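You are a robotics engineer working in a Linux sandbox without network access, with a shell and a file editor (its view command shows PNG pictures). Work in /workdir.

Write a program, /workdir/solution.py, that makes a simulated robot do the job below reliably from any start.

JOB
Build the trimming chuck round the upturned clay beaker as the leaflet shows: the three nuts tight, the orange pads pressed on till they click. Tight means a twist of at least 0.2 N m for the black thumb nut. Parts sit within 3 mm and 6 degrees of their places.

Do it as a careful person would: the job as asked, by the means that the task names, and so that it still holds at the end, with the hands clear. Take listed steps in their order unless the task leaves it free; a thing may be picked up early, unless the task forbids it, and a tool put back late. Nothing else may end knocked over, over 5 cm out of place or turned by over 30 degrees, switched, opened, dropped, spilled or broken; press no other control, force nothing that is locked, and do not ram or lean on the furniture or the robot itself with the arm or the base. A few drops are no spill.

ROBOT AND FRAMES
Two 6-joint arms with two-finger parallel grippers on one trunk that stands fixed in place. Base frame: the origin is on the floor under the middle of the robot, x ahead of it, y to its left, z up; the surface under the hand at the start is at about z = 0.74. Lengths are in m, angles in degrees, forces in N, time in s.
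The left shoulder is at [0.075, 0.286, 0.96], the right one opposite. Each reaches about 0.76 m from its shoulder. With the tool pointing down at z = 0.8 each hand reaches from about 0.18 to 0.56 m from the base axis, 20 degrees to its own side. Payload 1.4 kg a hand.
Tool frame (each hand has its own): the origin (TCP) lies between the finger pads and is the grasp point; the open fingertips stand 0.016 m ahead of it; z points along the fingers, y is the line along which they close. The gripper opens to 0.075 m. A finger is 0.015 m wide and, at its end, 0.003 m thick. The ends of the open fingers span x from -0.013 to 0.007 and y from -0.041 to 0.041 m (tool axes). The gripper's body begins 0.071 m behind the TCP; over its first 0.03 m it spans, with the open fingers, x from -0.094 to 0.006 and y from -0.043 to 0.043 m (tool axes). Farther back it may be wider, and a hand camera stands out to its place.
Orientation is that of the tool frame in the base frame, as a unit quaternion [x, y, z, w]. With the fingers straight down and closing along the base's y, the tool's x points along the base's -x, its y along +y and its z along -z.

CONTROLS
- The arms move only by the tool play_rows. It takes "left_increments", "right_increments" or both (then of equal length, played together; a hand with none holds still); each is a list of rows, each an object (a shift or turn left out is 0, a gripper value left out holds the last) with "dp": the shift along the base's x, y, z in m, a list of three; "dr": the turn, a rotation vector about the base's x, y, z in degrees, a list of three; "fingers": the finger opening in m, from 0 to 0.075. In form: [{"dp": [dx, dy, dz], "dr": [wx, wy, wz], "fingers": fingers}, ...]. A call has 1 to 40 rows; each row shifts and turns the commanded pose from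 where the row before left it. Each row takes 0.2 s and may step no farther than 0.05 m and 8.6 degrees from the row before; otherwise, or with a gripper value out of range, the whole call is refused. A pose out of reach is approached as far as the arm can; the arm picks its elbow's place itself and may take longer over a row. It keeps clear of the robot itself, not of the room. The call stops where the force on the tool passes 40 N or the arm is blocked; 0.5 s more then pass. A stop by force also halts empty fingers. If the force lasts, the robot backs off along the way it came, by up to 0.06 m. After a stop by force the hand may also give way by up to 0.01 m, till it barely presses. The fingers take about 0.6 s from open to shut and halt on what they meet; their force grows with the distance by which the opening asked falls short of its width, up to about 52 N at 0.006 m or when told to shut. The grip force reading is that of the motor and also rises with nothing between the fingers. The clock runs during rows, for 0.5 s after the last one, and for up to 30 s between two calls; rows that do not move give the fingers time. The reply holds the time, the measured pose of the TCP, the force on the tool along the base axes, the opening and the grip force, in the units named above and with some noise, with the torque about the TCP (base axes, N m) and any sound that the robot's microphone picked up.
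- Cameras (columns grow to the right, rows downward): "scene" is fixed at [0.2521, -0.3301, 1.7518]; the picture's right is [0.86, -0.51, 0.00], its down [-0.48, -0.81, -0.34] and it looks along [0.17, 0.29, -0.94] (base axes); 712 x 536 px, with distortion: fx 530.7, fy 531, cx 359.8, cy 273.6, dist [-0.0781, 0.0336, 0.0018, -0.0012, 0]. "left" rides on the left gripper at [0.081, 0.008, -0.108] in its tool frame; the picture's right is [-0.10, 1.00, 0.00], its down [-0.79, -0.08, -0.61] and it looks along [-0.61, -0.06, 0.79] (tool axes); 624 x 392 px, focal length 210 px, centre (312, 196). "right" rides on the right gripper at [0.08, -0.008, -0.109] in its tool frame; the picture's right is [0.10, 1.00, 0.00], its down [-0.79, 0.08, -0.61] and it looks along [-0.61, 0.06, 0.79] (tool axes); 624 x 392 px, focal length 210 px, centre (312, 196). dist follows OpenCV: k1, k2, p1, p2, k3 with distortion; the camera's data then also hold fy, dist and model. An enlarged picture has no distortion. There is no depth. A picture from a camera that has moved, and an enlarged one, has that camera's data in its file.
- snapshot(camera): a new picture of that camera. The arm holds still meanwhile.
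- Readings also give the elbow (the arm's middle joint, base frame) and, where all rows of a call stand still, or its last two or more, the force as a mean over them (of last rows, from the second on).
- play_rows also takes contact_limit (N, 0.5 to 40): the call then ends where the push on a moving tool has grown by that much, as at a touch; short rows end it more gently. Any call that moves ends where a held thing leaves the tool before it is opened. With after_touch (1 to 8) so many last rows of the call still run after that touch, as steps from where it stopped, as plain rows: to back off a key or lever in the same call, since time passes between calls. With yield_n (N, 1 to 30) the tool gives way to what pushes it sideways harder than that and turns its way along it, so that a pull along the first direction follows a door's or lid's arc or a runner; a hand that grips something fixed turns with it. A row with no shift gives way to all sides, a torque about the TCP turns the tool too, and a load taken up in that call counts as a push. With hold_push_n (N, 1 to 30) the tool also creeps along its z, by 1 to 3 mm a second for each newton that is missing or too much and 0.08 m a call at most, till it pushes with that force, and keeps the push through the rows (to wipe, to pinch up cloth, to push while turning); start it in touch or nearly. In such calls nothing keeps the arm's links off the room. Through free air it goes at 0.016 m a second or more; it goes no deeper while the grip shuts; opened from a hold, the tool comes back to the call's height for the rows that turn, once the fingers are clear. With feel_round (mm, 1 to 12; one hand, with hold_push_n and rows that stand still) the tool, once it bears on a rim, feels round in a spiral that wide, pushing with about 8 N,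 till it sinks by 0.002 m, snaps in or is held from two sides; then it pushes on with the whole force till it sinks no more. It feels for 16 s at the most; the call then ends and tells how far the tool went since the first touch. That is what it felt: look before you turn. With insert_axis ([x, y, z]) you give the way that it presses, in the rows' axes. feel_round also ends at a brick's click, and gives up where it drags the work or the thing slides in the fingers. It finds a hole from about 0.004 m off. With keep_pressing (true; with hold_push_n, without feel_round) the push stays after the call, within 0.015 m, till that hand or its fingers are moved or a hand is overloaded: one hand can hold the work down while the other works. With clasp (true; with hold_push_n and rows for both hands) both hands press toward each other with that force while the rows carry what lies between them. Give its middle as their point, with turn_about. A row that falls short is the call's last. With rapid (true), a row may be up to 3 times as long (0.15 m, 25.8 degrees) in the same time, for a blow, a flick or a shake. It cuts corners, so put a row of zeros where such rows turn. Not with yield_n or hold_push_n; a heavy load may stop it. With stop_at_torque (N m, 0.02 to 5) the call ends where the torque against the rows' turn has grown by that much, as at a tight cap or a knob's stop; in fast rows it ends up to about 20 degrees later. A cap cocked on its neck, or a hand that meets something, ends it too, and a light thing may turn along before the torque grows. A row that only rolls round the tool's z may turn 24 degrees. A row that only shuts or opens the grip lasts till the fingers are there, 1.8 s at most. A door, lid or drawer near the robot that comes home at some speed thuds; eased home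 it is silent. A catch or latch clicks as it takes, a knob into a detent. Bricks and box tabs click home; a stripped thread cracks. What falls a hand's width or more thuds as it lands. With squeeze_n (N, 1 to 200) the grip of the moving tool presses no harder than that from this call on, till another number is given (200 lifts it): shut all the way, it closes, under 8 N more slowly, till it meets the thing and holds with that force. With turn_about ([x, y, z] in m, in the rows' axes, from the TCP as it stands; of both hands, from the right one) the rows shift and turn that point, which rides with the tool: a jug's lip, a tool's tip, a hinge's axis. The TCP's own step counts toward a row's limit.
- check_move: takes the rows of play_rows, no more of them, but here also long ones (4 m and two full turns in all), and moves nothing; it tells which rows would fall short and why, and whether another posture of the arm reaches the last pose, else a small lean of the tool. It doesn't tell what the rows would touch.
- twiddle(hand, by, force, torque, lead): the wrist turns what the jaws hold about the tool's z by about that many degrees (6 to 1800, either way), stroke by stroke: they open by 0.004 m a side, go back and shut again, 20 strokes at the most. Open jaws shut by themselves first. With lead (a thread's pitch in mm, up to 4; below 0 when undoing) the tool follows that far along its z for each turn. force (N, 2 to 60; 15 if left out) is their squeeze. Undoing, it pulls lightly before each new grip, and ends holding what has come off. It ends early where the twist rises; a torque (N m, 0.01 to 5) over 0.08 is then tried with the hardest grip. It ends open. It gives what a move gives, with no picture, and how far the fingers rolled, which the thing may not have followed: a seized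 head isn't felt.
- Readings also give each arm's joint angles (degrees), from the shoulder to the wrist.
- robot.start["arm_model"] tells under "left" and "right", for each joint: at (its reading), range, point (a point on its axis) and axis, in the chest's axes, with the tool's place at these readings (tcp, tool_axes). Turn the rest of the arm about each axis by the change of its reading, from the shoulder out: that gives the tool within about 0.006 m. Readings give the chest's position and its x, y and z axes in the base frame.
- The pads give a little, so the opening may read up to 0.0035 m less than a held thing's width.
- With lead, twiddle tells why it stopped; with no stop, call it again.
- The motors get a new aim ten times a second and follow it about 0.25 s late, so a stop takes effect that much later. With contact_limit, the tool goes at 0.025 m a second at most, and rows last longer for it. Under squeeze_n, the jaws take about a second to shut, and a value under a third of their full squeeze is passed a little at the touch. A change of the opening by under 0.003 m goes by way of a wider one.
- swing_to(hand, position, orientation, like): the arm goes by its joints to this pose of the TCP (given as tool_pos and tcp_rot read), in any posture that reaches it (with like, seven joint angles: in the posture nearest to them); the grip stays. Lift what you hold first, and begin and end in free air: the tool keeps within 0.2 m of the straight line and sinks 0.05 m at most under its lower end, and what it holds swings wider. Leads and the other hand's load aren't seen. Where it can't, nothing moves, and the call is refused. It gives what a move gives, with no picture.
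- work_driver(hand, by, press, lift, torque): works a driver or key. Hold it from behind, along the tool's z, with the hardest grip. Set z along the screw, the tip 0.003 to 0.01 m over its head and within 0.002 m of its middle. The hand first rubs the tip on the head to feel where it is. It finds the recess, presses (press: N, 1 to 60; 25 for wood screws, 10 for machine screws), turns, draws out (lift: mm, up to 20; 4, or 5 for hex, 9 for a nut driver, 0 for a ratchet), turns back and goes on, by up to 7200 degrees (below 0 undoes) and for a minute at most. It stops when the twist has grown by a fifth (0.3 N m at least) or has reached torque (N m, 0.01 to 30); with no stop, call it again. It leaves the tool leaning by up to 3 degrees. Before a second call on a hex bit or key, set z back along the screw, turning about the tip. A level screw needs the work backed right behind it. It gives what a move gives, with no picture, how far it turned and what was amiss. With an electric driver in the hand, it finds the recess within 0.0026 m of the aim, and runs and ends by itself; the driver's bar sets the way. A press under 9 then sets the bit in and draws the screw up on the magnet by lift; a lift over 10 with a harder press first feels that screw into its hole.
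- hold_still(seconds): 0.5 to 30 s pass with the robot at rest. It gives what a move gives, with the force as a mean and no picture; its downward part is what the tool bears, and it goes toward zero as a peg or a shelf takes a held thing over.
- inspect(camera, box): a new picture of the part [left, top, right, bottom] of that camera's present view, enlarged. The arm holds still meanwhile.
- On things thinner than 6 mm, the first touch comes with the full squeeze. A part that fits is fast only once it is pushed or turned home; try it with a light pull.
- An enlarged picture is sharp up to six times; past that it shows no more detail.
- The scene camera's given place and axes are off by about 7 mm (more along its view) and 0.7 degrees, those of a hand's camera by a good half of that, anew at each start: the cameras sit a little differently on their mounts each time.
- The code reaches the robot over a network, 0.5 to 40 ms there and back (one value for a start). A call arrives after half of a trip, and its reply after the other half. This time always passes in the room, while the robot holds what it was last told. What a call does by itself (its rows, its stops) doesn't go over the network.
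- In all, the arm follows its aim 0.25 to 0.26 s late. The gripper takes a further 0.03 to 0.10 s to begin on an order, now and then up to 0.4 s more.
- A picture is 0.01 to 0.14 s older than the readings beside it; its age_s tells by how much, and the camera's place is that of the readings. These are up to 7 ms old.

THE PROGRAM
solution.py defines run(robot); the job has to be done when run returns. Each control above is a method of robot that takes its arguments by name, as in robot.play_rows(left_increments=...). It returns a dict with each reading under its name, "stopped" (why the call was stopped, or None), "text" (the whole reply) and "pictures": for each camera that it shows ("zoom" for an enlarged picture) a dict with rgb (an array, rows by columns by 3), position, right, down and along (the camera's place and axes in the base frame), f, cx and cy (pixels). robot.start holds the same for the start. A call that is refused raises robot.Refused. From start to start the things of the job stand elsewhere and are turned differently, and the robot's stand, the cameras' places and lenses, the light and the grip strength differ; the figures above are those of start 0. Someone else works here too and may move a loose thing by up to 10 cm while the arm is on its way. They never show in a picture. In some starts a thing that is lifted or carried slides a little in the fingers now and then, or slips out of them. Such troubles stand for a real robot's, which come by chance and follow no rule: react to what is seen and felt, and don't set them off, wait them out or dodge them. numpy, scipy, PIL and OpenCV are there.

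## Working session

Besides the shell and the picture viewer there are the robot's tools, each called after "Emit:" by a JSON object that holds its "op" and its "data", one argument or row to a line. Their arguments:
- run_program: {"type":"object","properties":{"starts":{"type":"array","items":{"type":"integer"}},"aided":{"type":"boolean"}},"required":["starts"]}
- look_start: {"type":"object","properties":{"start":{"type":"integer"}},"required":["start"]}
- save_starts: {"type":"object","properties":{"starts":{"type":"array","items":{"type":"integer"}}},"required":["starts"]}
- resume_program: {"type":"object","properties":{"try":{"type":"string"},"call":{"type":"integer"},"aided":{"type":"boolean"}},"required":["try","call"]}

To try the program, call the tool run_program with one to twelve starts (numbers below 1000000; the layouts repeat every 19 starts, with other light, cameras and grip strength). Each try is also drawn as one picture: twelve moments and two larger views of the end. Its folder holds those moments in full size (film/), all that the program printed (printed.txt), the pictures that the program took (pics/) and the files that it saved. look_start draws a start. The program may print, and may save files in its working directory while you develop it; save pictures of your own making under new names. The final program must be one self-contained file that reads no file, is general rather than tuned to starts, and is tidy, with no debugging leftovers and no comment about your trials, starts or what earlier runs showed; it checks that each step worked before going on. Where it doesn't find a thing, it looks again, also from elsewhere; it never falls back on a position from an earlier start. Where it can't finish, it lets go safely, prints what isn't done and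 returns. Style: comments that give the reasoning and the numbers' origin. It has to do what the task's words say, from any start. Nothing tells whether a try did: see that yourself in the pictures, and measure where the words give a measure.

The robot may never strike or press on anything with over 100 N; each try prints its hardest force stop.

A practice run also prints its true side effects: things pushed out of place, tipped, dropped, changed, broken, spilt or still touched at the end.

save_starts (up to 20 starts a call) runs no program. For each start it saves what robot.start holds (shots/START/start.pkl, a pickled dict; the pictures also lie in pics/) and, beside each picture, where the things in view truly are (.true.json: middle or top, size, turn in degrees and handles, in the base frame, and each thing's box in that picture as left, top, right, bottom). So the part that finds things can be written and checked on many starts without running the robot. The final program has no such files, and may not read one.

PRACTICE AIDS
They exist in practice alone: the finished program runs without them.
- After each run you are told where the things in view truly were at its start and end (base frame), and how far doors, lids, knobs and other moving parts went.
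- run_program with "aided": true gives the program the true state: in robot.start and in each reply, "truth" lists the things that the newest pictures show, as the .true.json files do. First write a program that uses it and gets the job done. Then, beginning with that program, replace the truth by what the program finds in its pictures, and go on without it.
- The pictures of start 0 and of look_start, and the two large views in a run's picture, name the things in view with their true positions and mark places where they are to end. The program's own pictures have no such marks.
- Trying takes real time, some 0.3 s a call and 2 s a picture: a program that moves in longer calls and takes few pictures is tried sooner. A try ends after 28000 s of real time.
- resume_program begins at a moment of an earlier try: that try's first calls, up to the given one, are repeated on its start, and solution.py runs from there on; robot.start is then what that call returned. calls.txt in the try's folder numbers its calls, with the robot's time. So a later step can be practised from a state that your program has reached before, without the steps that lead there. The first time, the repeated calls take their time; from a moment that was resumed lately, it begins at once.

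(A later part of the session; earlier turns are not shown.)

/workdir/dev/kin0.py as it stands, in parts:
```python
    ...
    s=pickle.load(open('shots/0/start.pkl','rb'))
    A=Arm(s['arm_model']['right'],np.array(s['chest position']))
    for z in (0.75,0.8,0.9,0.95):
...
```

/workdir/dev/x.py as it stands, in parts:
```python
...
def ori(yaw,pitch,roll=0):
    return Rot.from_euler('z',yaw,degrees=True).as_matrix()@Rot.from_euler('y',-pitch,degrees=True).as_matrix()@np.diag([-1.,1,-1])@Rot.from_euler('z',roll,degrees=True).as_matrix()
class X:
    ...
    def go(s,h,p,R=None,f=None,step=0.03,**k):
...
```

View /workdir/tmp/b.png

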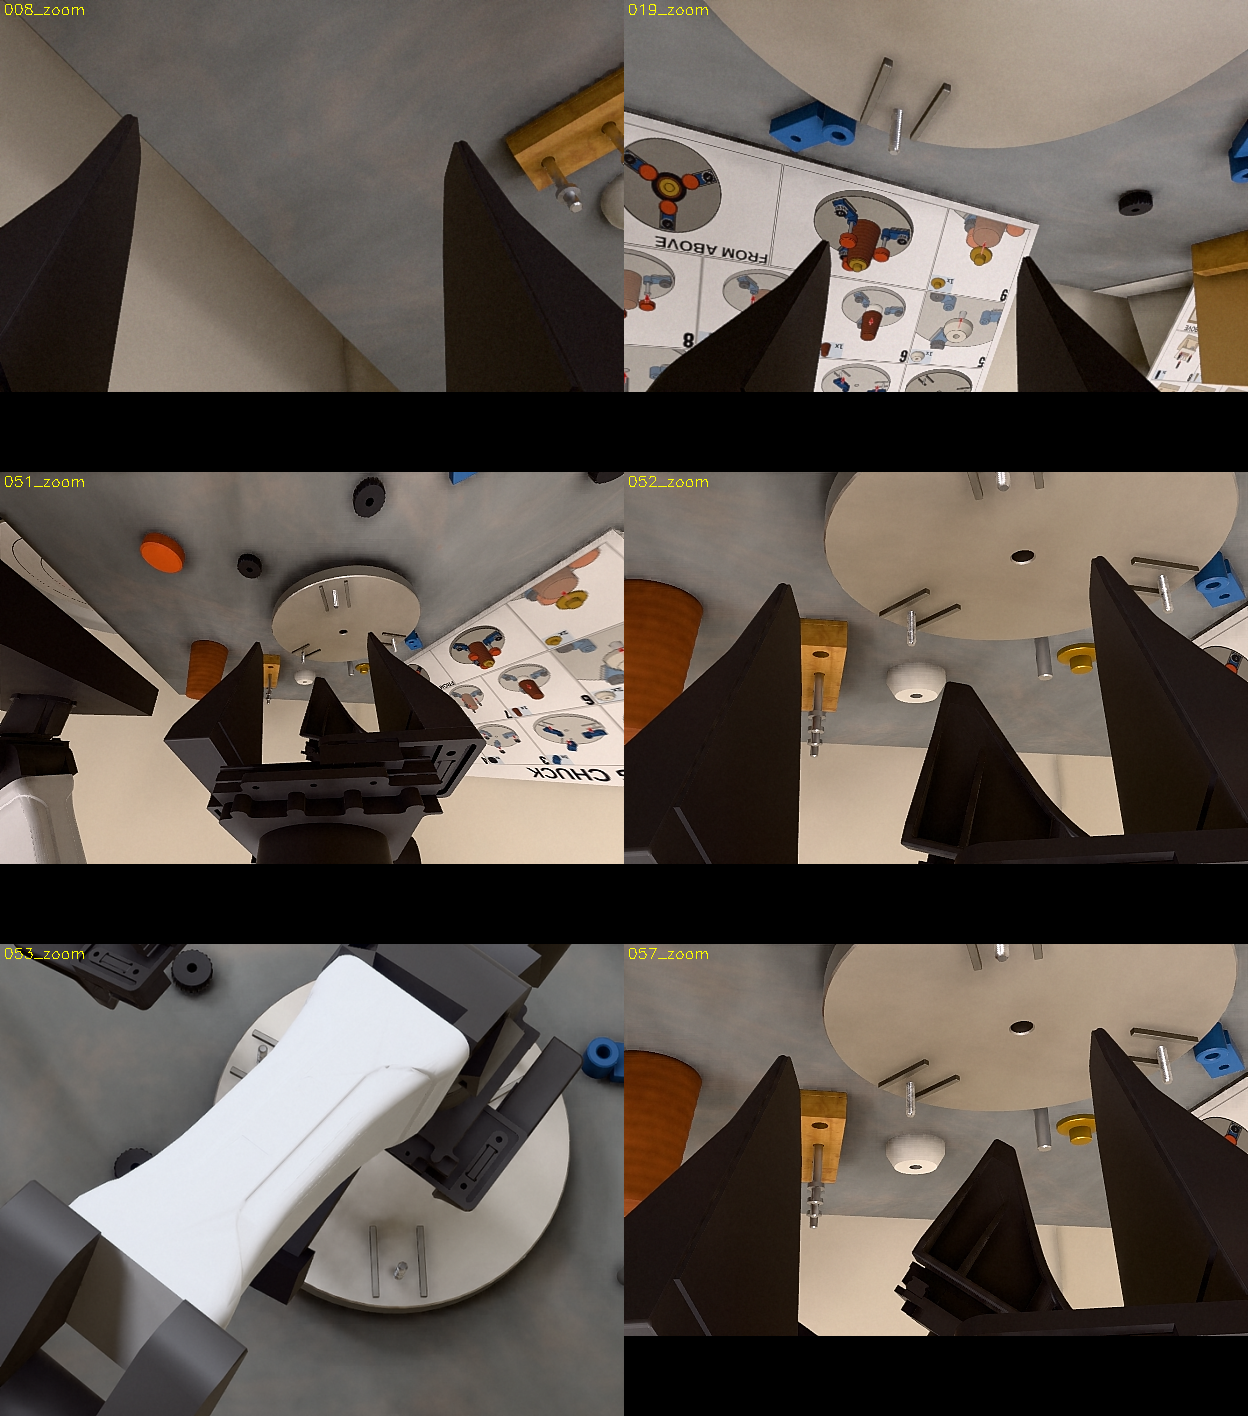

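```bash
cd /workdir; mkdir -p src; cat > src/10_geom.py <<'E'
import itertools

import cv2
import numpy as np
from scipy import ndimage
from scipy.spatial import ConvexHull
from scipy.spatial.transform import Rotation

MM = 0.001
DEG = np.pi / 180
UP = np.array([0.0, 0.0, 1.0])


# ---------------------------------------------------------------- poses

def rot(vector):
    """Rotation matrix of a rotation vector."""
    return cv2.Rodrigues(np.asarray(vector, float))[0]


def rotvec(matrix):
    return Rotation.from_matrix(matrix).as_rotvec()


def frame(position=(0, 0, 0), axes=None):
    pose = np.eye(4)
    pose[:3, 3] = position
    if axes is not None:
        pose[:3, :3] = axes
    return pose


def upright(x, y, z, yaw=0.0):
    return frame((x, y, z), rot(UP * yaw))


def inverse(pose):
    axes = pose[:3, :3].T
    return frame(-axes @ pose[:3, 3], axes)


def carry(pose, points):
    return np.asarray(points) @ pose[:3, :3].T + pose[:3, 3]


def nudged(pose, step):
    """The pose shifted by step[:3] and turned about its own origin by step[3:]."""
    return frame(pose[:3, 3] + step[:3], rot(step[3:]) @ pose[:3, :3])


def shifted(pose, shift):
    return frame(pose[:3, 3] + shift, pose[:3, :3])


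def raised(pose, height):
    return shifted(pose, UP * height)


def gap(pose, base):
    """The step that nudges base into pose."""
    return np.r_[pose[:3, 3] - base[:3, 3], rotvec(pose[:3, :3] @ base[:3, :3].T)]


def heading(pose):
    return np.arctan2(pose[1, 0], pose[0, 0])


def tilt(pose):
    return np.arccos(np.clip(pose[2, 2], -1, 1))


def wrap(angle):
    return (angle + np.pi) % (2 * np.pi) - np.pi


def norm(vector):
    return np.linalg.norm(vector, axis=-1)


def unit(vector):
    return vector / np.maximum(norm(vector), 1e-12)[..., None]


def apart(a, b):
    """Level distance between two poses."""
    return norm(a[:2, 3] - b[:2, 3])


# ---------------------------------------------------------------- shapes

class Convex:
    """A convex solid, kept as the planes that bound it."""

    def __init__(self, points):
        self.points = np.asarray(points, float)
        self.planes = np.unique(ConvexHull(self.points).equations.round(7), axis=0)
        self.middle = (self.points.min(0) + self.points.max(0)) / 2
        self.reach = norm(self.points - self.middle).max()

    def distance(self, points):
        """Distance of points from the solid (a little short beside its edges)."""
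        return (points @ self.planes[:, :3].T + self.planes[:, 3]).max(-1)

    def hides(self, points, eye, grow):
        """Whether the solid, grown by that much, lies between each point and the eye."""
        start = points @ self.planes[:, :3].T + self.planes[:, 3] - grow
        rate = (eye - points) @ self.planes[:, :3].T
        rate = np.where(np.abs(rate) < 1e-12, 1e-12, rate)
        cross = -start / rate
        enter = np.where(rate < 0, cross, 0).max(1)
        leave = np.where(rate > 0, cross, 1).min(1)
        return enter < leave


def corners(xs, ys, zs):
    return np.array(list(itertools.product(xs, ys, zs)), float)


def ring(radius, height, count):
    angle = np.arange(count) * 2 * np.pi / count
    return np.c_[radius * np.cos(angle), radius * np.sin(angle), np.full(count, height)]


class Shape:
    """A part as its visible edges and the convex solids that it is made of.

    The builders take millimetres and an optional place within the part.
    """

    def __init__(self):
        self.circles, self.flanks, self.lines, self.solids = [], [], [], []

    def turned(self, profile, rims, at=np.eye(4)):
        """A body of revolution from (radius, height) pairs; rims index its sharp ones."""
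        profile = np.array(profile, float) * MM
        self.circles += [(at, *profile[i]) for i in rims]
        for low, high in zip(profile, profile[1:]):
            if high[1] > low[1]:
                self.solids.append(Convex(carry(at, np.r_[ring(*low, 24), ring(*high, 24)])))
            if high[1] - low[1] > 2.4 * MM:
                self.flanks.append((at, *low, *high))
        return self

    def hole(self, radius, height, at=np.eye(4)):
        self.circles.append((at, radius * MM, height * MM))
        return self

    def block(self, xs, ys, zs, at=np.eye(4)):
        points = corners(xs, ys, zs) * MM
        self.solids.append(Convex(carry(at, points)))
        for a, b in itertools.combinations(points, 2):
            if np.count_nonzero(a - b) == 1:
                self.lines.append(carry(at, [a, b]))
        return self

    def edges(self, eye, step):
        """Points a step apart on every edge and outline seen from eye, and their tangents."""
        points, tangents = [], []
        for at, radius, height in self.circles:
            circle = ring(radius, height, int(np.clip(2 * np.pi * radius / step, 16, 700)))
            points.append(carry(at, circle))
            tangents.append(np.cross(UP, circle) / radius @ at[:3, :3].T)
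        lines = list(self.lines)
        for at, r0, z0, r1, z1 in self.flanks:
            # The outline of a cone is where its normal is square to the line of sight.
            x, y, z = carry(inverse(at), eye)
            cosine = (r0 + (z - z0) * (r1 - r0) / (z1 - z0)) / max(np.hypot(x, y), 1e-9)
            if abs(cosine) < 0.98:
                for angle in np.arctan2(y, x) + np.array([-1, 1]) * np.arccos(cosine):
                    c, s = np.cos(angle), np.sin(angle)
                    lines.append(carry(at, [[r0 * c, r0 * s, z0], [r1 * c, r1 * s, z1]]))
        for a, b in lines:
            count = int(np.clip(norm(b - a) / step, 1, 200))
            points.append(a + np.outer((np.arange(count) + 0.5) / count, b - a))
            tangents.append(np.tile(unit(b - a), (count, 1)))
        return np.concatenate(points), np.concatenate(tangents)


def hidden(points, eye, blockers):
    """Which points are covered; blockers are (solids, pose, margin)."""
    covered = np.zeros(len(points), bool)
    for solids, pose, grow in blockers:
        back = inverse(pose)
        local, source = carry(back, points), carry(back, eye)
        rays = unit(local - source)
        for solid in solids:
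            near = norm(np.cross(rays, solid.middle - source)) < solid.reach + 2 * abs(grow)
            near &= ~covered
            if near.any():
                covered[near] = solid.hides(local[near], source, grow)
    return covered
E
cat > src/20_fit.py <<'E'


# ---------------------------------------------------------------- fitting shapes to pictures

class Picture:
    """An enlarged (hence undistorted) picture and the camera pose that came with it."""

    def __init__(self, data):
        self.rgb = np.ascontiguousarray(data["rgb"])
        self.f = float(data["f"])
        self.centre = np.array([data["cx"], data["cy"]]) - 0.5  # pixel indices, not corners
        u, _, vt = np.linalg.svd(np.array([data["right"], data["down"], data["along"]]).T)
        self.given = frame(data["position"], u @ vt)
        self.size = np.array(self.rgb.shape[1::-1])
        # The root lifts edges between dark things (nut, fingers) nearer to those of light ones.
        self.tone = cv2.GaussianBlur(16 * np.sqrt(self.rgb.astype(np.float32) + 8), (0, 0), 0.8)

    def project(self, camera, points):
        local = carry(inverse(camera), points)
        depth = np.maximum(local[..., 2], 1e-3)
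        return local[..., :2] / depth[..., None] * self.f + self.centre, depth

    def rays(self, camera, pixels):
        flat = (np.asarray(pixels, float) - self.centre) / self.f
        return np.concatenate([flat, np.ones_like(flat[..., :1])], -1) @ camera[:3, :3].T

    def ground(self, camera, pixels, height):
        """Where the rays through pixels meet the level plane at that height."""
        rays = self.rays(camera, pixels)
        return camera[:3, 3] + rays * ((height - camera[2, 3]) / rays[..., 2])[..., None]

    def inside(self, pixels, border=3):
        return ((pixels >= border) & (pixels < self.size - border)).all(-1)

    def steps(self, pixels, normals, reach):
        """Strength of the colour step at each whole offset up to reach along the normals."""
        offsets = np.arange(-reach - 1, reach + 2)
        line = pixels[:, None] + offsets[None, :, None] * normals[:, None]
        along = normals[:, None, ::-1] * [1, -1]
        colour = sum(cv2.remap(self.tone, (line + k * along).astype(np.float32), None,
                               cv2.INTER_LINEAR, borderMode=cv2.BORDER_REPLICATE)
                     for k in (-1.5, 0, 1.5)) / 3
        return norm(colour[:, 2:] - colour[:, :-2]) / 2


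class Unknown:
    """A pose to be fitted, with how far it may lie from the first guess (m, rad)."""

    def __init__(self, pose, shift=1e-7, turn=1e-7):
        self.pose = self.guess = pose
        self.doubt = np.r_[np.broadcast_to(shift, 3), np.broadcast_to(turn, 3)]
        self.spread = np.diag(self.doubt ** 2)


class Sighting:
    """One shape in one picture: ties the pose of a camera to the pose of a thing."""

    FAINT = 2.2  # colour step per pixel that the grain of a picture seldom reaches

    def __init__(self, picture, camera, shape, thing, blockers=lambda: ()):
        self.picture, self.camera, self.shape, self.thing = picture, camera, shape, thing
        self.blockers = blockers
        self.count, self.matched = 0, 0

    def trace(self, spacing=4.0):
        """Lay out the edge points that should be visible at the present poses."""
        picture, camera, pose = self.picture, self.camera.pose, self.thing.pose
        eye = camera[:3, 3]
        step = spacing * norm(pose[:3, 3] - eye) / picture.f
        local, tangents = self.shape.edges(carry(inverse(pose), eye), step)
        points = carry(pose, local)
        pixels, depth = picture.project(camera, points)
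        ahead = picture.project(camera, points + 1e-4 * tangents @ pose[:3, :3].T)[0]
        keep = picture.inside(pixels) & (depth > 0.02)
        blockers = [(self.shape.solids, pose, -0.05 * MM), *self.blockers()]
        keep[keep] = ~hidden(points[keep], eye, blockers)
        self.local, self.pixels = local[keep], pixels[keep]
        self.normals = unit(ahead - pixels)[keep][:, ::-1] * [1, -1]
        self.count = len(self.local)

    def search(self, reach):
        """Note every colour step within reach of each edge point."""
        self.trace()
        self.matched = 0
        if self.count:
            steps = self.picture.steps(self.pixels, self.normals, reach + 1)
            before, here, after = steps[:, :-2], steps[:, 1:-1], steps[:, 2:]
            peak = (here >= before) & (here > after) & (here > self.FAINT)
            bend = np.minimum(before - 2 * here + after, -1e-6)
            self.offsets = np.arange(-reach, reach + 1) + np.clip((before - after) / bend / 2, -1, 1)
            self.worth = peak * here ** 2 / (here ** 2 + (2 * self.FAINT) ** 2)

    def misses(self, width):
        """Each point's distance (pixels) from its likeliest step, and the trust in that pairing."""
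        pixels = self.picture.project(self.camera.pose, carry(self.thing.pose, self.local))[0]
        miss = self.offsets - ((pixels - self.pixels) * self.normals).sum(1)[:, None]
        trust = self.worth / (1 + (miss / width) ** 2) ** 2
        best = np.arange(self.count), trust.argmax(1)
        return miss[best], trust[best]

    def slopes(self):
        """How each point moves along its normal as the thing, and the camera, is nudged."""
        camera, pose = self.camera.pose, self.thing.pose
        points = carry(pose, self.local)
        local = carry(inverse(camera), points)
        radial = (self.normals * local[:, :2]).sum(1) / local[:, 2]
        pull = np.c_[self.normals, -radial] * (self.picture.f / local[:, 2:]) @ camera[:3, :3].T
        return (np.c_[pull, np.cross(points - pose[:3, 3], pull)],
                -np.c_[pull, np.cross(points - camera[:3, 3], pull)])

    @property
    def share(self):
        return self.matched / max(self.count, 1)


def adjust(sightings, widths=(6, 3, 1.5, 1.0)):
    """Fit all poses at once: robust least squares on the edges, from coarse to fine."""
    unknowns = list({id(u): u for s in sightings for u in (s.thing, s.camera)}.values())
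    place = {id(u): np.arange(6) + 6 * i for i, u in enumerate(unknowns)}
    firmness = np.concatenate([u.doubt for u in unknowns]) ** -2
    for width in widths:
        for sighting in sightings:
            sighting.search(int(2.5 * width + 2))
        for _ in range(4):
            normal = np.diag(firmness)
            force = firmness * np.concatenate([gap(u.guess, u.pose) for u in unknowns])
            for sighting in (s for s in sightings if s.count):
                miss, trust = sighting.misses(width)
                sighting.matched = int(((np.abs(miss) < 1.5) & (trust > 0.02)).sum())
                # Neighbouring points share their errors, so some ten count as one.
                weight = trust / (10 * (0.4 * width) ** 2)
                slopes = np.hstack(sighting.slopes())
                index = np.r_[place[id(sighting.thing)], place[id(sighting.camera)]]
                normal[np.ix_(index, index)] += slopes.T @ (slopes * weight[:, None])
                force[index] += slopes.T @ (weight * miss)
            scale = np.diag(normal) ** -0.5
            spread = np.linalg.inv(normal * np.outer(scale, scale)) * np.outer(scale, scale)
            step = spread @ force
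            for unknown in unknowns:
                index = place[id(unknown)]
                unknown.pose = nudged(unknown.pose, step[index])
                unknown.spread = spread[np.ix_(index, index)]


def best_shift(sightings, reach, slack=2.0):
    """The picture shift (pixels) that lays the shapes best on edges running their way."""
    picture = sightings[0].picture
    for sighting in sightings:
        sighting.trace(spacing=6.0)
    pixels = np.concatenate([s.pixels for s in sightings])
    normals = np.concatenate([s.normals for s in sightings])
    if len(pixels) < 8:
        return np.zeros(2), 0.0
    dx, dy = (cv2.Sobel(picture.tone, cv2.CV_32F, *d, scale=1 / 8) for d in ((1, 0), (0, 1)))
    xx, xy, yy = (dx * dx).sum(2), (dx * dy).sum(2), (dy * dy).sum(2)
    strength = xx + yy
    # Doubled angles make an edge count alike from either side, and clutter cancel out.
    field = np.dstack([xx - yy, 2 * xy]) / (strength + (2 * Sighting.FAINT) ** 2)[..., None]
    field = cv2.GaussianBlur(field, (0, 0), slack) * slack
    field = np.pad(field, ((reach, reach), (reach, reach), (0, 0)))
    wanted = np.c_[normals[:, 0] ** 2 - normals[:, 1] ** 2, 2 * normals.prod(1)].astype(np.float32)
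    score = np.zeros((2 * reach + 1, 2 * reach + 1), np.float32)
    for (x, y), way in zip(pixels.round().astype(int), wanted):
        score += field[y:y + 2 * reach + 1, x:x + 2 * reach + 1] @ way
    y, x = np.unravel_index(score.argmax(), score.shape)
    return np.array([x, y]) - reach, float(score.max()) / len(pixels)
E
cat > dev/lib.py <<'E'
import glob,pickle,json,sys
for _f in sorted(glob.glob('/workdir/src/*.py')): exec(compile(open(_f).read(),_f,'exec'))
np.set_printoptions(precision=2,suppress=True,linewidth=170)
def loadpic(path):
    d=json.load(open(path.replace('.png','.json'))); d['rgb']=cv2.imread(path)[...,::-1]; return Picture(d)
def draw(sightings,scale=1,img=None):
    p=sightings[0].picture
    im=cv2.resize(p.rgb[...,::-1],None,fx=scale,fy=scale,interpolation=cv2.INTER_CUBIC) if img is None else img
    for s in sightings:
        s.search(4)
        if not s.count: continue
        miss,tr=s.misses(1.0)
        for q,m,t in zip(s.pixels,miss,tr):
            c=(0,255,0) if abs(m)<1.5 and t>0.02 else (255,0,255)
            x,y=((q+0.5)*scale-0.5).round().astype(int)
            im[y:y+1+(scale>1),x:x+1+(scale>1)]=c
    return im
def tile(ims,cols,path):
    h=max(i.shape[0] for i in ims); w=max(i.shape[1] for i in ims)
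    T=[np.pad(i,((0,h-i.shape[0]),(0,w-i.shape[1]),(0,0))) for i in ims]
    while len(T)%cols: T.append(np.zeros((h,w,3),np.uint8))
    cv2.imwrite(path,np.vstack([np.hstack(T[i:i+cols]) for i in range(0,len(T),cols)]))
def show6(v): return np.r_[v[:3]*1000,v[3:]/DEG].round(2)
E
cat > dev/m1.py <<'E'
from lib import *
p=loadpic('/workdir/runs/004_start0/pics/019_zoom.png')
k=712/500
pts={'hole':(251,945-758),'rail':(70,815-758),'rail_':(149,857-758),'rail2':(41,864-758),'rail2_':(120,906-758),'studbase':(80,856-758),'r3':(346,855-758),'r3_':(420,813-758),'r4':(379,906-758),'r4_':(454,861-758),'studb2':(412,853-758),'edge':(14,945-758),'edge2':(487,945-758)}
c=p.ground(p.given,np.array(pts['hole'])*k,0.778)
print(c)
for n,q in pts.items():
    g=p.ground(p.given,np.array(q)*k,0.778)-c
    a=np.arctan2(g[1],g[0]); a0=np.round(a/(120*DEG))*120*DEG
    print(n,(rot(-UP*a0)@g*1000)[:2],norm(g)*1000)
E
cd dev; python3 m1.py
```

```text
[ 0.51 -0.11  0.78]
hole [0. 0.] 0.0
rail [105.01 -15.78] 106.19119850271942
rail_ [ 62.13 -15.36] 63.9972041383831
rail2 [104.94  12.73] 105.7061284282731
rail2_ [62.4  12.95] 63.728443684345656
studbase [90.82  0.17] 90.81924528118311
r3 [62.91 14.79] 64.61986727773163
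r3_ [105.06  14.63] 106.07637362535094
r4 [ 62.05 -14.43] 63.710090581080905
r4_ [105.12 -13.78] 106.01477310480004
studb2 [90.32 -0.31] 90.32224859216285
edge [96.31 54.08] 110.44927147145789
edge2 [ 94.58 -56.13] 109.98356006538566
```

```bash
cd /workdir/dev; cat > dims.py <<'E'
from lib import *
def fitdims(make,dims,sightings,free,widths=(3,2,1.5,1,1,1),prior=2.0):
    """joint fit of poses and dims; make(dims)->{name:Shape}; sighting.kind names its shape"""
    d0=dict(dims); dims=dict(dims)
    unknowns=list({id(u):u for s in sightings for u in (s.thing,s.camera)}.values())
    place={id(u):np.arange(6)+6*i for i,u in enumerate(unknowns)}; n0=6*len(unknowns)
    firm=np.r_[np.concatenate([u.doubt for u in unknowns])**-2,np.full(len(free),prior**-2.)]
    for w in widths:
      for it in range(2):
        sh=make(dims); alt=[make({**dims,k:dims[k]+1e-4}) for k in free]
        N=np.diag(firm); F=firm*np.r_[np.concatenate([gap(u.guess,u.pose) for u in unknowns]),[d0[k]-dims[k] for k in free]]
        for s in sightings:
            s.shape=sh[s.kind]; s.search(int(2.5*w+2))
            if not s.count: continue
            miss,tr=s.misses(w); s.matched=int(((abs(miss)<1.5)&(tr>.02)).sum())
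            eye=s.camera.pose[:3,3]; step=4.0*norm(s.thing.pose[:3,3]-eye)/s.picture.f; e=carry(inverse(s.thing.pose),eye)
            base=s.shape.edges(e,step)[0]
            from scipy.spatial import cKDTree
            idx=cKDTree(base).query(s.local)[1]
            cols=[]
            for a in alt:
                q=a[s.kind].edges(e,step)[0]
                if len(q)!=len(base): cols.append(np.zeros(s.count)); continue
                px=s.picture.project(s.camera.pose,carry(s.thing.pose,q[idx]))[0]
                cols.append(((px-s.pixels)*s.normals).sum(1)/1e-4)
            J=np.hstack([*s.slopes(),np.array(cols).T]); W=tr/(10*(0.4*w)**2)
            ix=np.r_[place[id(s.thing)],place[id(s.camera)],n0+np.arange(len(free))]
            N[np.ix_(ix,ix)]+=J.T@(J*W[:,None]); F[ix]+=J.T@(W*miss)
        sc=np.diag(N)**-.5; C=np.linalg.inv(N*np.outer(sc,sc))*np.outer(sc,sc); st=C@F
        for u in unknowns: u.pose=nudged(u.pose,st[place[id(u)]]); u.spread=C[np.ix_(place[id(u)],place[id(u)])]
        for i,k in enumerate(free): dims[k]+=st[n0+i]
    print({k:'%.2f+-%.2f'%(dims[k],C[n0+i,n0+i]**.5) for i,k in enumerate(free)})
    sh=make(dims)
    for s in sightings: s.shape=sh[s.kind]
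    return dims
def turn_to(pic,cam,shift):
    """rotate camera so that projections move by shift px"""
    a=cam[:3,:3]@np.array([shift[1],-shift[0],0])/pic.f
    return nudged(cam,np.r_[0,0,0,a])
E
cat > m2.py <<'E'
from dims import *
def make(d):
    s=Shape().turned([(d['R'],-d['T']),(d['R'],0)],[0,1]).hole(d['hole'],0)
    for k in range(3):
        at=upright(0,0,0,k*120*DEG)
        for sg in (-1,1): s.block((d['x0'],d['x1']),(sg*d['y0'],sg*d['y1']),(0,d['h']),at)
        s.turned([(d['sr'],0),(d['sr'],d['sh']-1),(d['sr']-1,d['sh'])],[1,2],at@frame((d['sx']*MM,0,0)))
    return {'plate':s}
dims=dict(R=112,T=16,hole=7,x0=63,x1=107,y0=12.6,y1=16.6,h=3,sr=3,sh=22,sx=92)
log=pickle.load(open('/workdir/runs/006_start0/log.pkl','rb'))
plate=Unknown(upright(0.513,-0.115,0.778,0))
sh=make(dims)['plate']
S=[]
for tag,cam,d,r in log:
    if tag not in('plate','pose'): continue
    p=Picture(d); c=Unknown(p.given,0.015,4*DEG)
    s=Sighting(p,c,sh,plate); s.kind='plate'; s.r=r; s.cam=cam
    sf,sc=best_shift([s],50,4)
    c.pose=turn_to(p,c.pose,sf)
    adjust([s],(12,8,5,3,1.5,1))
    print(cam,sf,round(sc,2),show6(gap(c.pose,p.given)),s.count,round(s.share,2))
    S.append(s)
tile([draw([S[i]]) for i in (0,1,3,4,7,11)],2,'/workdir/tmp/b.png')
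pickle.dump([(s.camera.pose) for s in S],open('/workdir/tmp/poses.pkl','wb'))
E
time python3 m2.py
```

```text
scene [-15  -9] 1.53 [-17.32  -1.2   13.59  -0.57  -0.98   0.09] 1260 0.86
right [-10  -6] 0.96 [3.75 3.99 0.52 1.02 0.41 0.27] 658 0.81
right [-9 -8] 0.97 [ 2.73  2.98 -0.73  0.86  0.07  0.52] 774 0.83
right [-11  -4] 1.02 [2.65 2.56 0.06 0.73 0.57 0.88] 724 0.91
right [-7 -3] 1.12 [ 3.9  -0.35  1.2   0.65  0.72  1.07] 559 0.93
right [-11  -6] 1.11 [3.81 0.12 2.35 0.47 0.61 1.53] 366 0.94
right [-9 -8] 1.15 [4.26 0.82 2.08 0.35 0.58 1.34] 428 0.92
right [-12  -8] 1.05 [3.21 4.21 0.74 0.39 0.68 1.7 ] 523 0.75
right [-7 -5] 1.12 [ 4.33 -1.02  2.23  0.5   0.63  1.37] 374 0.94
right [-2 -6] 0.9 [ 5.42 -2.03  2.99  0.06  0.63  1.28] 376 0.93
right [-10  -4] 1.12 [ 4.03 -0.46  1.91  0.49  0.71  1.53] 379 0.95
right [-2 -7] 0.83 [ 5.23 -5.25  1.84  0.5   0.42  0.73] 684 0.94
right [-9 -5] 1.0 [2.94 1.89 0.16 0.64 0.46 0.77] 731 0.89
right [-10 -10] 0.99 [0.7  3.1  0.18 0.86 1.03 0.69] 730 0.85
right [-7 -6] 1.03 [3.36 0.5  0.75 0.83 0.44 0.67] 719 0.9
right [-8 -5] 1.06 [2.59 1.65 0.5  0.63 0.33 0.68] 659 0.92
right [-7 -6] 1.02 [3.33 0.57 0.72 0.8  0.39 0.67] 727 0.9
right [-7 -6] 1.01 [3.38 1.5  0.63 0.67 0.51 0.68] 814 0.87
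right [-8 -5] 1.02 [3.16 1.24 0.21 0.77 0.48 0.73] 738 0.89
left [0 1] 0.87 [-0.46  1.07 12.44  1.21  1.53  0.51] 613 0.84
left [-2  0] 0.9 [-0.32  0.97 10.98  0.64  1.74  0.93] 663 0.78
left [-1  1] 1.04 [ 1.07  1.45 11.14  1.05  1.68  0.15] 733 0.85
left [4 0] 1.01 [ 0.12  1.51 10.59  1.22  1.   -0.17] 664 0.84
real	0m2.512s
user	0m2.372s
sys	0m0.288s
```

View /workdir/tmp/b.png

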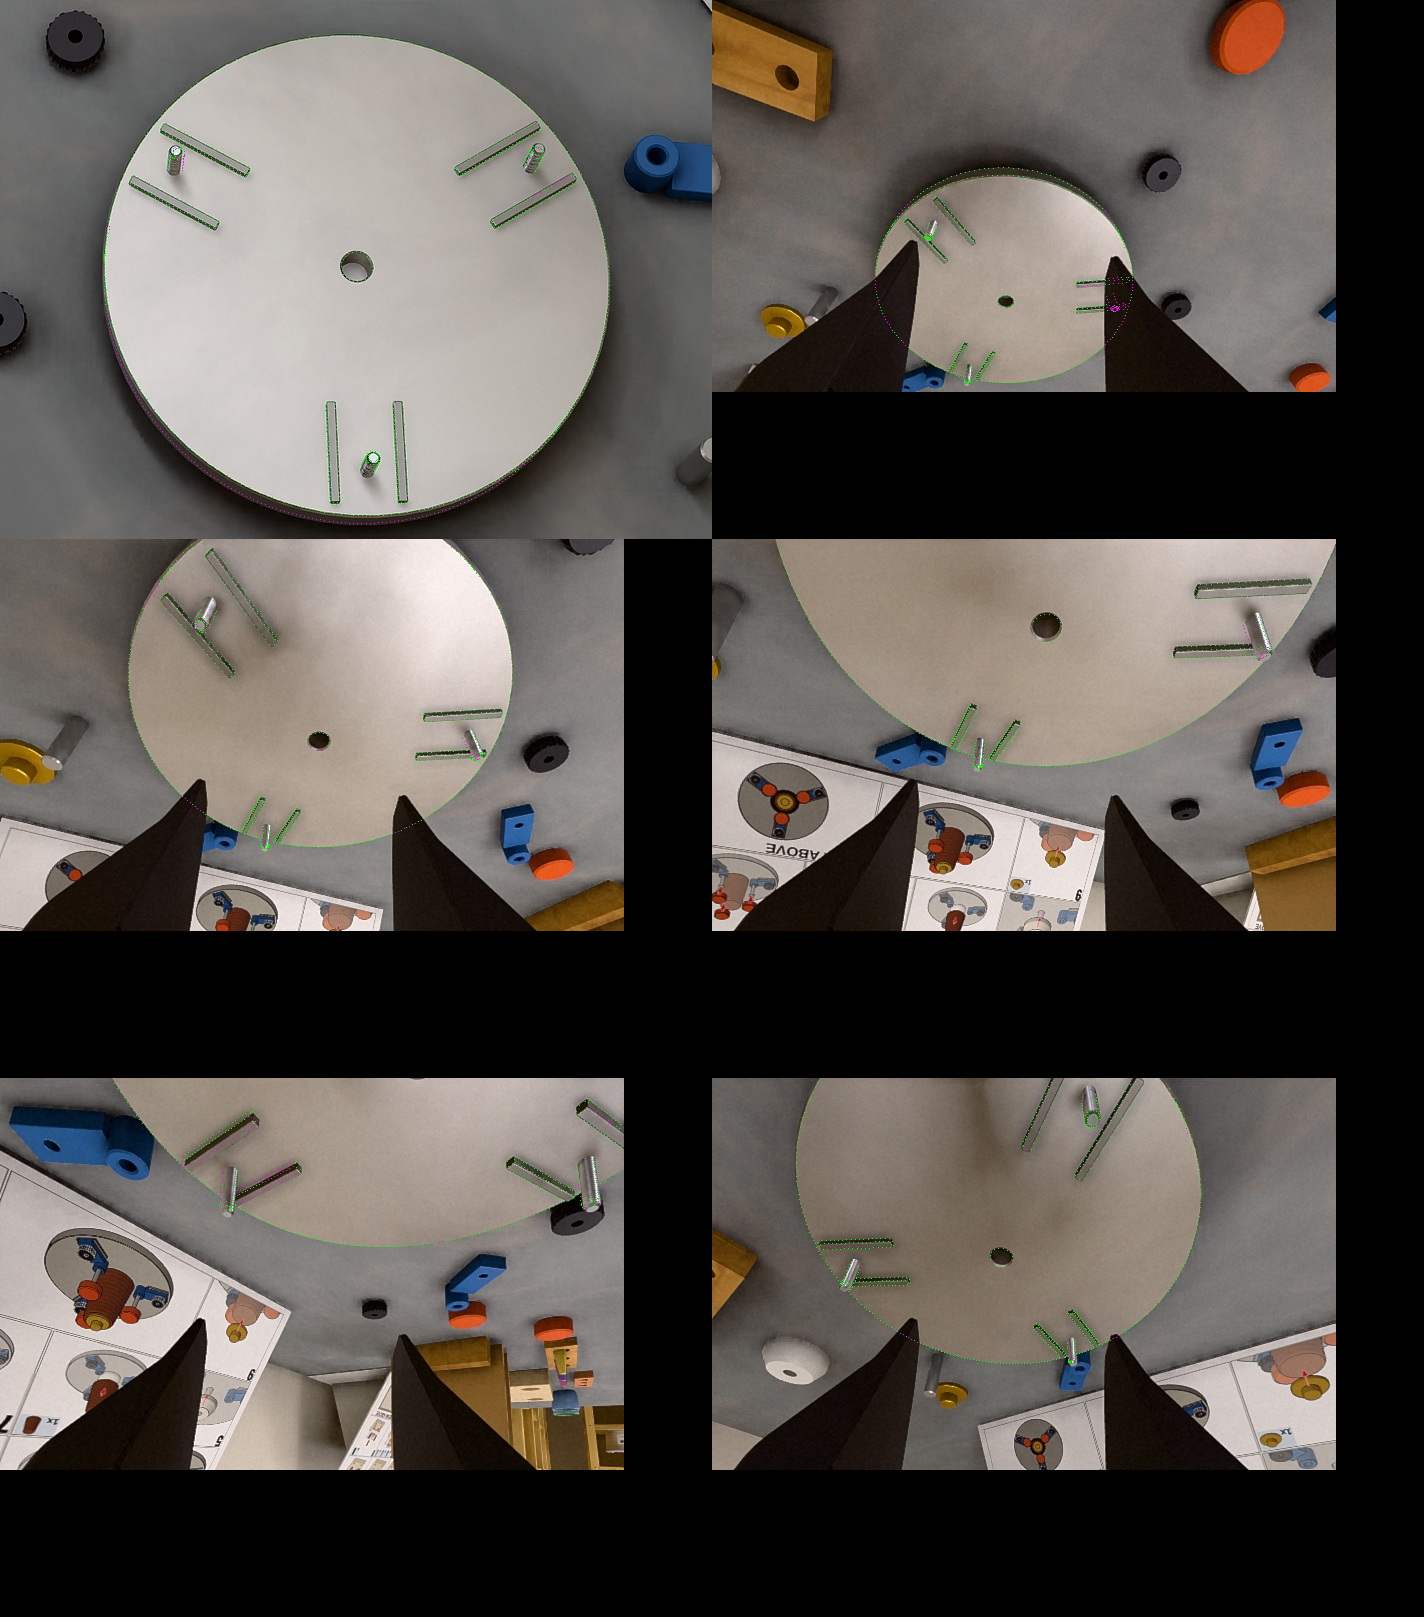

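```bash
cd /workdir/dev; cat >> m2.py <<'E'
dims=fitdims(make,dims,S,['T','hole','x0','x1','y0','y1','h','sr','sh','sx'])
for s in S: print(s.cam,show6(gap(s.camera.pose,s.picture.given)),s.count,round(s.share,2),show6(np.diag(s.camera.spread)**.5))
E
python3 m2.py | tail -24
cd ..; cat > solution.py <<'E'
import sys; sys.path.insert(0,'/workdir/dev')
from x import *
def run(robot):
    x=X(robot); go=x.go
    log=[]
    def shot(cam,box,r,tag):
        s=robot.inspect(camera=cam,box=box)
        p=s['pictures']['zoom']
        log.append((tag,cam,p,{k:v for k,v in r.items() if k not in('pictures','text')}))
    def at(cam,P,rad,r,tag):
        if cam=='scene': d=robot.start['pictures']['scene']; pos=d['position']; A=np.array([d['right'],d['down'],d['along']]); W=(712,536)
        else:
            d=robot.start['pictures'][cam]; p0,R0=pose(robot.start,cam); p1,R1=pose(r,cam); W=(624,392)
            pos=p1+R1@R0.T@(d['position']-p0); A=np.array([d['right'],d['down'],d['along']])@R0@R1.T
        q=A@(np.array(P)-pos); u=q[:2]/q[2]*d['f']+[d['cx'],d['cy']]; h=max(rad*d['f']/q[2],33)
        shot(cam,[max(0,u[0]-h),max(0,u[1]-h),min(W[0],u[0]+h),min(W[1],u[1]+h)],r,tag)
    T={'pin':(0.598,-0.263,0.763),'cone':(0.519,-0.387,0.752),'beaker':(0.29,-0.29,0.792),'spinner':(0.656,-0.302,0.749),'rod':(0.424,-0.393,0.781),'slider':(0.379,0.211,0.751),'nut':(0.467,0.051,0.747),'pad':(0.276,-0.056,0.749)}
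    r=go('left',[0.25,0.45,1.0],ori(30,0))
    r=go('right',[0.2,-0.5,1.0],ori(-40,0))
    for n,P in T.items(): at('scene',P,0.06,r,n)
    V=[('pin','right',[(0,40,0.03),(-25,35,0.06)]),('spinner','right',[(-10,42,0.035),(-25,45,0.02)]),('cone','right',[(-70,20,0.04),(-70,40,0.02)]),('rod','right',[(-10,0,0.06),(-10,35,0.03),(10,45,0.01)]),('beaker','right',[(-20,0,0.10),(-20,30,0.08)]),('pad','right',[(40,0,0.03),(40,35,0.025)]),
       ('slider','left',[(-10,0,0.035),(40,25,0.03),(-70,35,0.025)]),('nut','left',[(-30,10,0.025),(-30,40,0.015)])]
    for n,h,vs in V:
        P=np.array(T[n])
        if n=='slider': go('right',[0.2,-0.5,1.0],ori(-40,0))
        for i,(a,b,dz) in enumerate(vs):
            R=ori(a,b); p=P+[0,0,dz]-(0.02 if n!='beaker' else 0.07)*np.array([np.cos(np.radians(a)),np.sin(np.radians(a)),0])
            if i==0: go(h,[p[0]-0.02,p[1],0.92],R)
            r=go(h,p,R)
            at(h,P,{'beaker':0.08,'rod':0.05}.get(n,0.04),r,n)
        go(h,[p[0]-0.02,p[1],0.92],R)
    # fingers against the plate, at several openings
    go('left',[0.25,0.45,1.0],ori(30,0))
    go('right',[0.45,-0.14,0.9],ori(20,0))
    for w in (0.075,0.05,0.03,0.015,0.0):
        r=go('right',[0.47,-0.13,0.83],ori(20,0),w)
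        r=go('right',[0.47,-0.13,0.83],ori(20,0),w)
        shot('right',[225,130,399,240],r,'fingers')
        shot('right',[100,130,524,392],r,'fingersw')
    # the right hand seen from the left one
    r=go('left',[0.33,0.12,0.90],ori(-90,45))
    for a,w in ((0,0.075),(0,0.0),(90,0.075),(-90,0.075),(-45,0.075)):
        r=go('right',[0.33,-0.13,0.90],ori(a,0),w)
        r=go('right',[0.33,-0.13,0.90],ori(a,0),w)
        shot('left',[0,0,624,392],r,'hand')
        shot('scene',[220,180,460,400],r,'hand')
    pickle.dump(log,open('log.pkl','wb'))
E
```

```text
{'T': '15.40+-0.12', 'hole': '6.67+-0.08', 'x0': '62.70+-0.06', 'x1': '106.89+-0.06', 'y0': '12.53+-0.02', 'y1': '16.46+-0.02', 'h': '3.93+-0.04', 'sr': '2.72+-0.02', 'sh': '22.77+-0.07', 'sx': '92.61+-0.04'}
scene [-15.15  -3.7   13.74  -0.4   -0.82  -0.04] 1283 0.88 [1.32 1.61 0.81 0.09 0.08 0.02]
right [ 3.26  3.26 -0.75  0.98  0.18  0.54] 662 0.82 [0.53 0.92 0.67 0.17 0.13 0.08]
right [ 3.53  2.26 -0.14  1.01  0.28  0.51] 771 0.84 [0.33 0.59 0.32 0.13 0.09 0.06]
right [3.38 2.6  0.75 0.74 0.77 0.84] 724 0.91 [0.24 0.39 0.25 0.09 0.07 0.04]
right [4.48 0.32 1.68 0.53 0.86 1.01] 555 0.94 [0.47 0.55 0.26 0.1  0.11 0.11]
right [3.7  0.89 2.5  0.32 0.6  1.45] 380 0.96 [0.97 1.01 0.45 0.16 0.19 0.26]
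right [4.46 1.51 2.38 0.21 0.67 1.26] 432 0.96 [0.58 0.5  0.46 0.11 0.18 0.18]
right [2.75 5.64 1.85 0.04 0.76 1.54] 533 0.78 [0.83 0.44 0.42 0.13 0.14 0.18]
right [ 4.36 -0.22  2.37  0.35  0.64  1.28] 381 0.97 [0.96 1.   0.45 0.16 0.19 0.26]
right [ 6.09 -2.16  3.09  0.11  0.74  1.22] 384 0.92 [1.06 1.23 0.43 0.19 0.22 0.28]
right [3.8  0.56 2.02 0.31 0.68 1.38] 384 0.97 [0.96 0.98 0.43 0.16 0.19 0.25]
right [ 5.76 -4.16  1.62  0.24  0.49  0.63] 681 0.94 [0.21 0.31 0.26 0.08 0.06 0.04]
right [3.67 1.84 0.81 0.66 0.66 0.75] 727 0.91 [0.24 0.4  0.25 0.09 0.07 0.04]
right [-0.1   3.21  0.22  0.87  0.87  0.61] 727 0.85 [0.3  0.23 0.32 0.08 0.07 0.04]
right [4.09 0.43 1.4  0.86 0.64 0.64] 722 0.91 [0.24 0.4  0.26 0.09 0.07 0.04]
right [3.55 0.91 1.06 0.78 0.57 0.65] 658 0.93 [0.32 0.52 0.31 0.11 0.08 0.05]
right [4.07 0.6  1.41 0.81 0.6  0.62] 725 0.91 [0.24 0.4  0.26 0.09 0.07 0.04]
right [3.97 1.37 1.31 0.7  0.69 0.7 ] 818 0.86 [0.17 0.3  0.21 0.08 0.06 0.04]
right [3.89 1.34 0.95 0.76 0.68 0.69] 735 0.9 [0.24 0.4  0.26 0.09 0.07 0.04]
left [-0.86  0.57 12.03  1.19  1.48  0.62] 613 0.81 [0.56 0.38 0.7  0.1  0.11 0.09]
left [ 0.37  0.8  11.5   0.93  1.58  0.61] 664 0.8 [0.4  0.31 0.54 0.1  0.09 0.08]
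left [0.44 1.38 9.   0.71 1.42 0.35] 730 0.88 [0.26 0.22 0.34 0.07 0.07 0.06]
left [-0.62  0.81  9.51  1.11  1.22  0.26] 666 0.86 [0.51 0.24 0.5  0.09 0.1  0.08]
```

Emit:
{"op": "run_program", "data": {
  "starts": [0]
}}

```text
start 0: the program ran to its end; ended at 100 s after 106 calls; force stops 0; side effects: none; picture: runs/007_start0/film.png
truly, at the start (base frame, m): chuck plate middle [0.513, -0.115, 0.77], turned -90.0 degrees; centre pin middle [0.598, -0.263, 0.763], turned 0.0 degrees; centring cone middle [0.519, -0.387, 0.752], turned 78.0 degrees; leather-hard beaker middle [0.29, -0.29, 0.792], turned 79.0 degrees; trimming spinner middle [0.656, -0.302, 0.749], turned 128.0 degrees; chuck slider middle [0.682, -0.15, 0.751], turned -37.0 degrees; chuck rod middle [0.421, -0.349, 0.781], turned -86.0 degrees; chuck slider middle [0.544, 0.112, 0.751], turned -133.0 degrees; chuck rod middle [0.424, -0.393, 0.781], turned -86.0 degrees; chuck slider middle [0.379, 0.211, 0.751], turned 5.0 degrees; chuck rod middle [0.427, -0.437, 0.781], turned -86.0 degrees; black thumb nut middle [0.467, 0.051, 0.747], turned 68.0 degrees; chuck pad middle [0.562, 0.186, 0.749], turned -111.0 degrees; black thumb nut middle [0.645, 0.127, 0.747], turned -64.0 degrees; chuck pad middle [0.276, -0.056, 0.749], turned -100.0 degrees; black thumb nut middle [0.367, -0.05, 0.747], turned 24.0 degrees
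truly, at the end (base frame, m): chuck plate middle [0.513, -0.115, 0.77], turned -90.0 degrees; centre pin middle [0.598, -0.263, 0.763], turned 0.0 degrees; centring cone middle [0.519, -0.387, 0.752], turned 78.0 degrees; leather-hard beaker middle [0.285, -0.201, 0.792], turned 72.0 degrees; trimming spinner middle [0.656, -0.302, 0.749], turned 128.0 degrees; chuck slider middle [0.682, -0.15, 0.751], turned -37.0 degrees; chuck rod middle [0.423, -0.346, 0.781], turned -91.0 degrees; chuck slider middle [0.544, 0.112, 0.751], turned -133.0 degrees; chuck rod middle [0.424, -0.393, 0.781], turned -85.0 degrees; chuck slider middle [0.379, 0.211, 0.751], turned 5.0 degrees; chuck rod middle [0.43, -0.438, 0.781], turned -85.0 degrees; black thumb nut middle [0.467, 0.051, 0.747], turned 68.0 degrees; chuck pad middle [0.562, 0.186, 0.749], turned -111.0 degrees; black thumb nut middle [0.645, 0.127, 0.747], turned -64.0 degrees; chuck pad middle [0.276, -0.056, 0.749], turned -100.0 degrees; black thumb nut middle [0.367, -0.05, 0.747], turned 24.0 degrees
 err [-45.9 -17.5   9.3] [-1.5  13.15 -2.15] None [-1.7, 0.0, 0.9] 0.05 [20.9, 57.0, 0.0, 55.9, 79.9, 86.5, 2.7] []
go [ 0.47 -0.13  0.83] err [-45.8 -17.5   9.4] [-1.5  13.15 -2.15] None [-0.3, -1.0, -0.1] 0.03 [20.9, 57.0, 0.0, 55.9, 79.9, 86.4, 2.7] []
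go [ 0.47 -0.13  0.83] err [-45.8 -17.5   9.4] [-1.5  13.15 -2.15] None [-0.4, -0.4, 0.2] 0.03 [20.9, 57.0, 0.0, 55.9, 79.9, 86.4, 2.7] []
go [ 0.47 -0.13  0.83] err [-45.8 -17.6   9.4] [-1.5  13.15 -2.15] None [-0.4, -0.3, 0.7] 0.015 [20.9, 57.0, 0.0, 55.9, 79.9, 86.4, 2.7] []
go [ 0.47 -0.13  0.83] err [-45.8 -17.6   9.4] [-1.5  13.15 -2.15] None [-0.2, 0.5, 1.0] 0.015 [20.9, 57.0, 0.0, 55.9, 79.9, 86.4, 2.7] []
go [ 0.47 -0.13  0.83] err [-45.8 -17.7   9.4] [-1.5  13.15 -2.26] None [-0.4, -0.5, -0.1] 0.0 [20.9, 57.0, 0.0, 55.9, 79.9, 86.4, 2.7] []
go [ 0.47 -0.13  0.83] err [-45.8 -17.7   9.4] [-1.5  13.15 -2.26] None [0.4, -0.2, -0.5] 0.0 [20.9, 57.0, 0.0, 55.9, 79.9, 86.4, 2.7] []
go [0.33 0.12 0.9 ] err [-1.7  1.4 -0.8] [0.21 0.2  0.27] None [-3.3, 1.0, -1.3] 0.075 [19.0, 2.6, 0.0, 125.8, 33.7, 48.2, -63.9] []
go [ 0.33 -0.13  0.9 ] err [-46.2 -19.6  10.5] [ 2.99 13.09 -1.84] None [2.1, 1.3, -1.2] 0.0745 [24.7, 19.3, 0.0, 101.5, 69.8, 81.7, 25.8] []
go [ 0.33 -0.13  0.9 ] err [-46.2 -19.6  10.4] [ 2.99 13.09 -1.95] None [1.7, 0.9, -0.8] 0.0745 [24.7, 19.4, 0.0, 101.5, 69.8, 81.7, 25.9] []
go [ 0.33 -0.13  0.9 ] err [-46.5 -18.6  10.4] [ 2.99 13.21 -2.18] None [2.0, 1.5, -0.3] 0.0 [24.9, 19.3, 0.0, 101.5, 69.8, 81.7, 26.3] []
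go [ 0.33 -0.13  0.9 ] err [-46.5 -18.6  10.4] [ 2.99 13.21 -2.18] None [1.8, 0.2, 0.4] 0.0 [24.9, 19.3, 0.0, 101.5, 69.8, 81.7, 26.3] []
go [ 0.33 -0.13  0.9 ] err [-46.5 -17.3   9.8] [-13.16   3.25  -2.11] None [3.1, 1.8, -0.2] 0.075 [44.8, 18.9, 0.0, 102.3, 70.6, 96.8, -42.3] []
go [ 0.33 -0.13  0.9 ] err [-46.6 -17.3   9.8] [-13.16   3.25  -2.27] None [1.2, 2.9, 0.2] 0.075 [44.8, 18.9, 0.0, 102.3, 70.6, 96.7, -42.3] []
go [ 0.33 -0.13  0.9 ] err [-46.6 -18.4  10.9] [13.07 -2.68 -1.87] None [1.8, 0.0, 0.9] 0.075 [18.5, -8.8, 0.0, 132.2, 49.7, 78.6, 111.1] []
go [ 0.33 -0.13  0.9 ] err [-46.7 -18.3  10.8] [13.07 -2.52 -1.87] None [1.8, -0.5, 1.2] 0.075 [18.5, -8.8, 0.0, 132.2, 49.7, 78.6, 111.1] []
go [ 0.33 -0.13  0.9 ] err [-46.3 -18.2   9.4] [11.36  6.73 -2.34] None [-3.2, -1.8, -0.6] 0.075 [17.8, 7.0, 0.0, 116.9, 58.9, 77.0, 64.8] []
go [ 0.33 -0.13  0.9 ] err [-45.8 -18.1   9.6] [11.48  6.69 -2.13] None [-1.0, -1.1, 0.3] 0.075 [17.8, 7.1, 0.0, 116.7, 59.0, 77.1, 64.7] []
```

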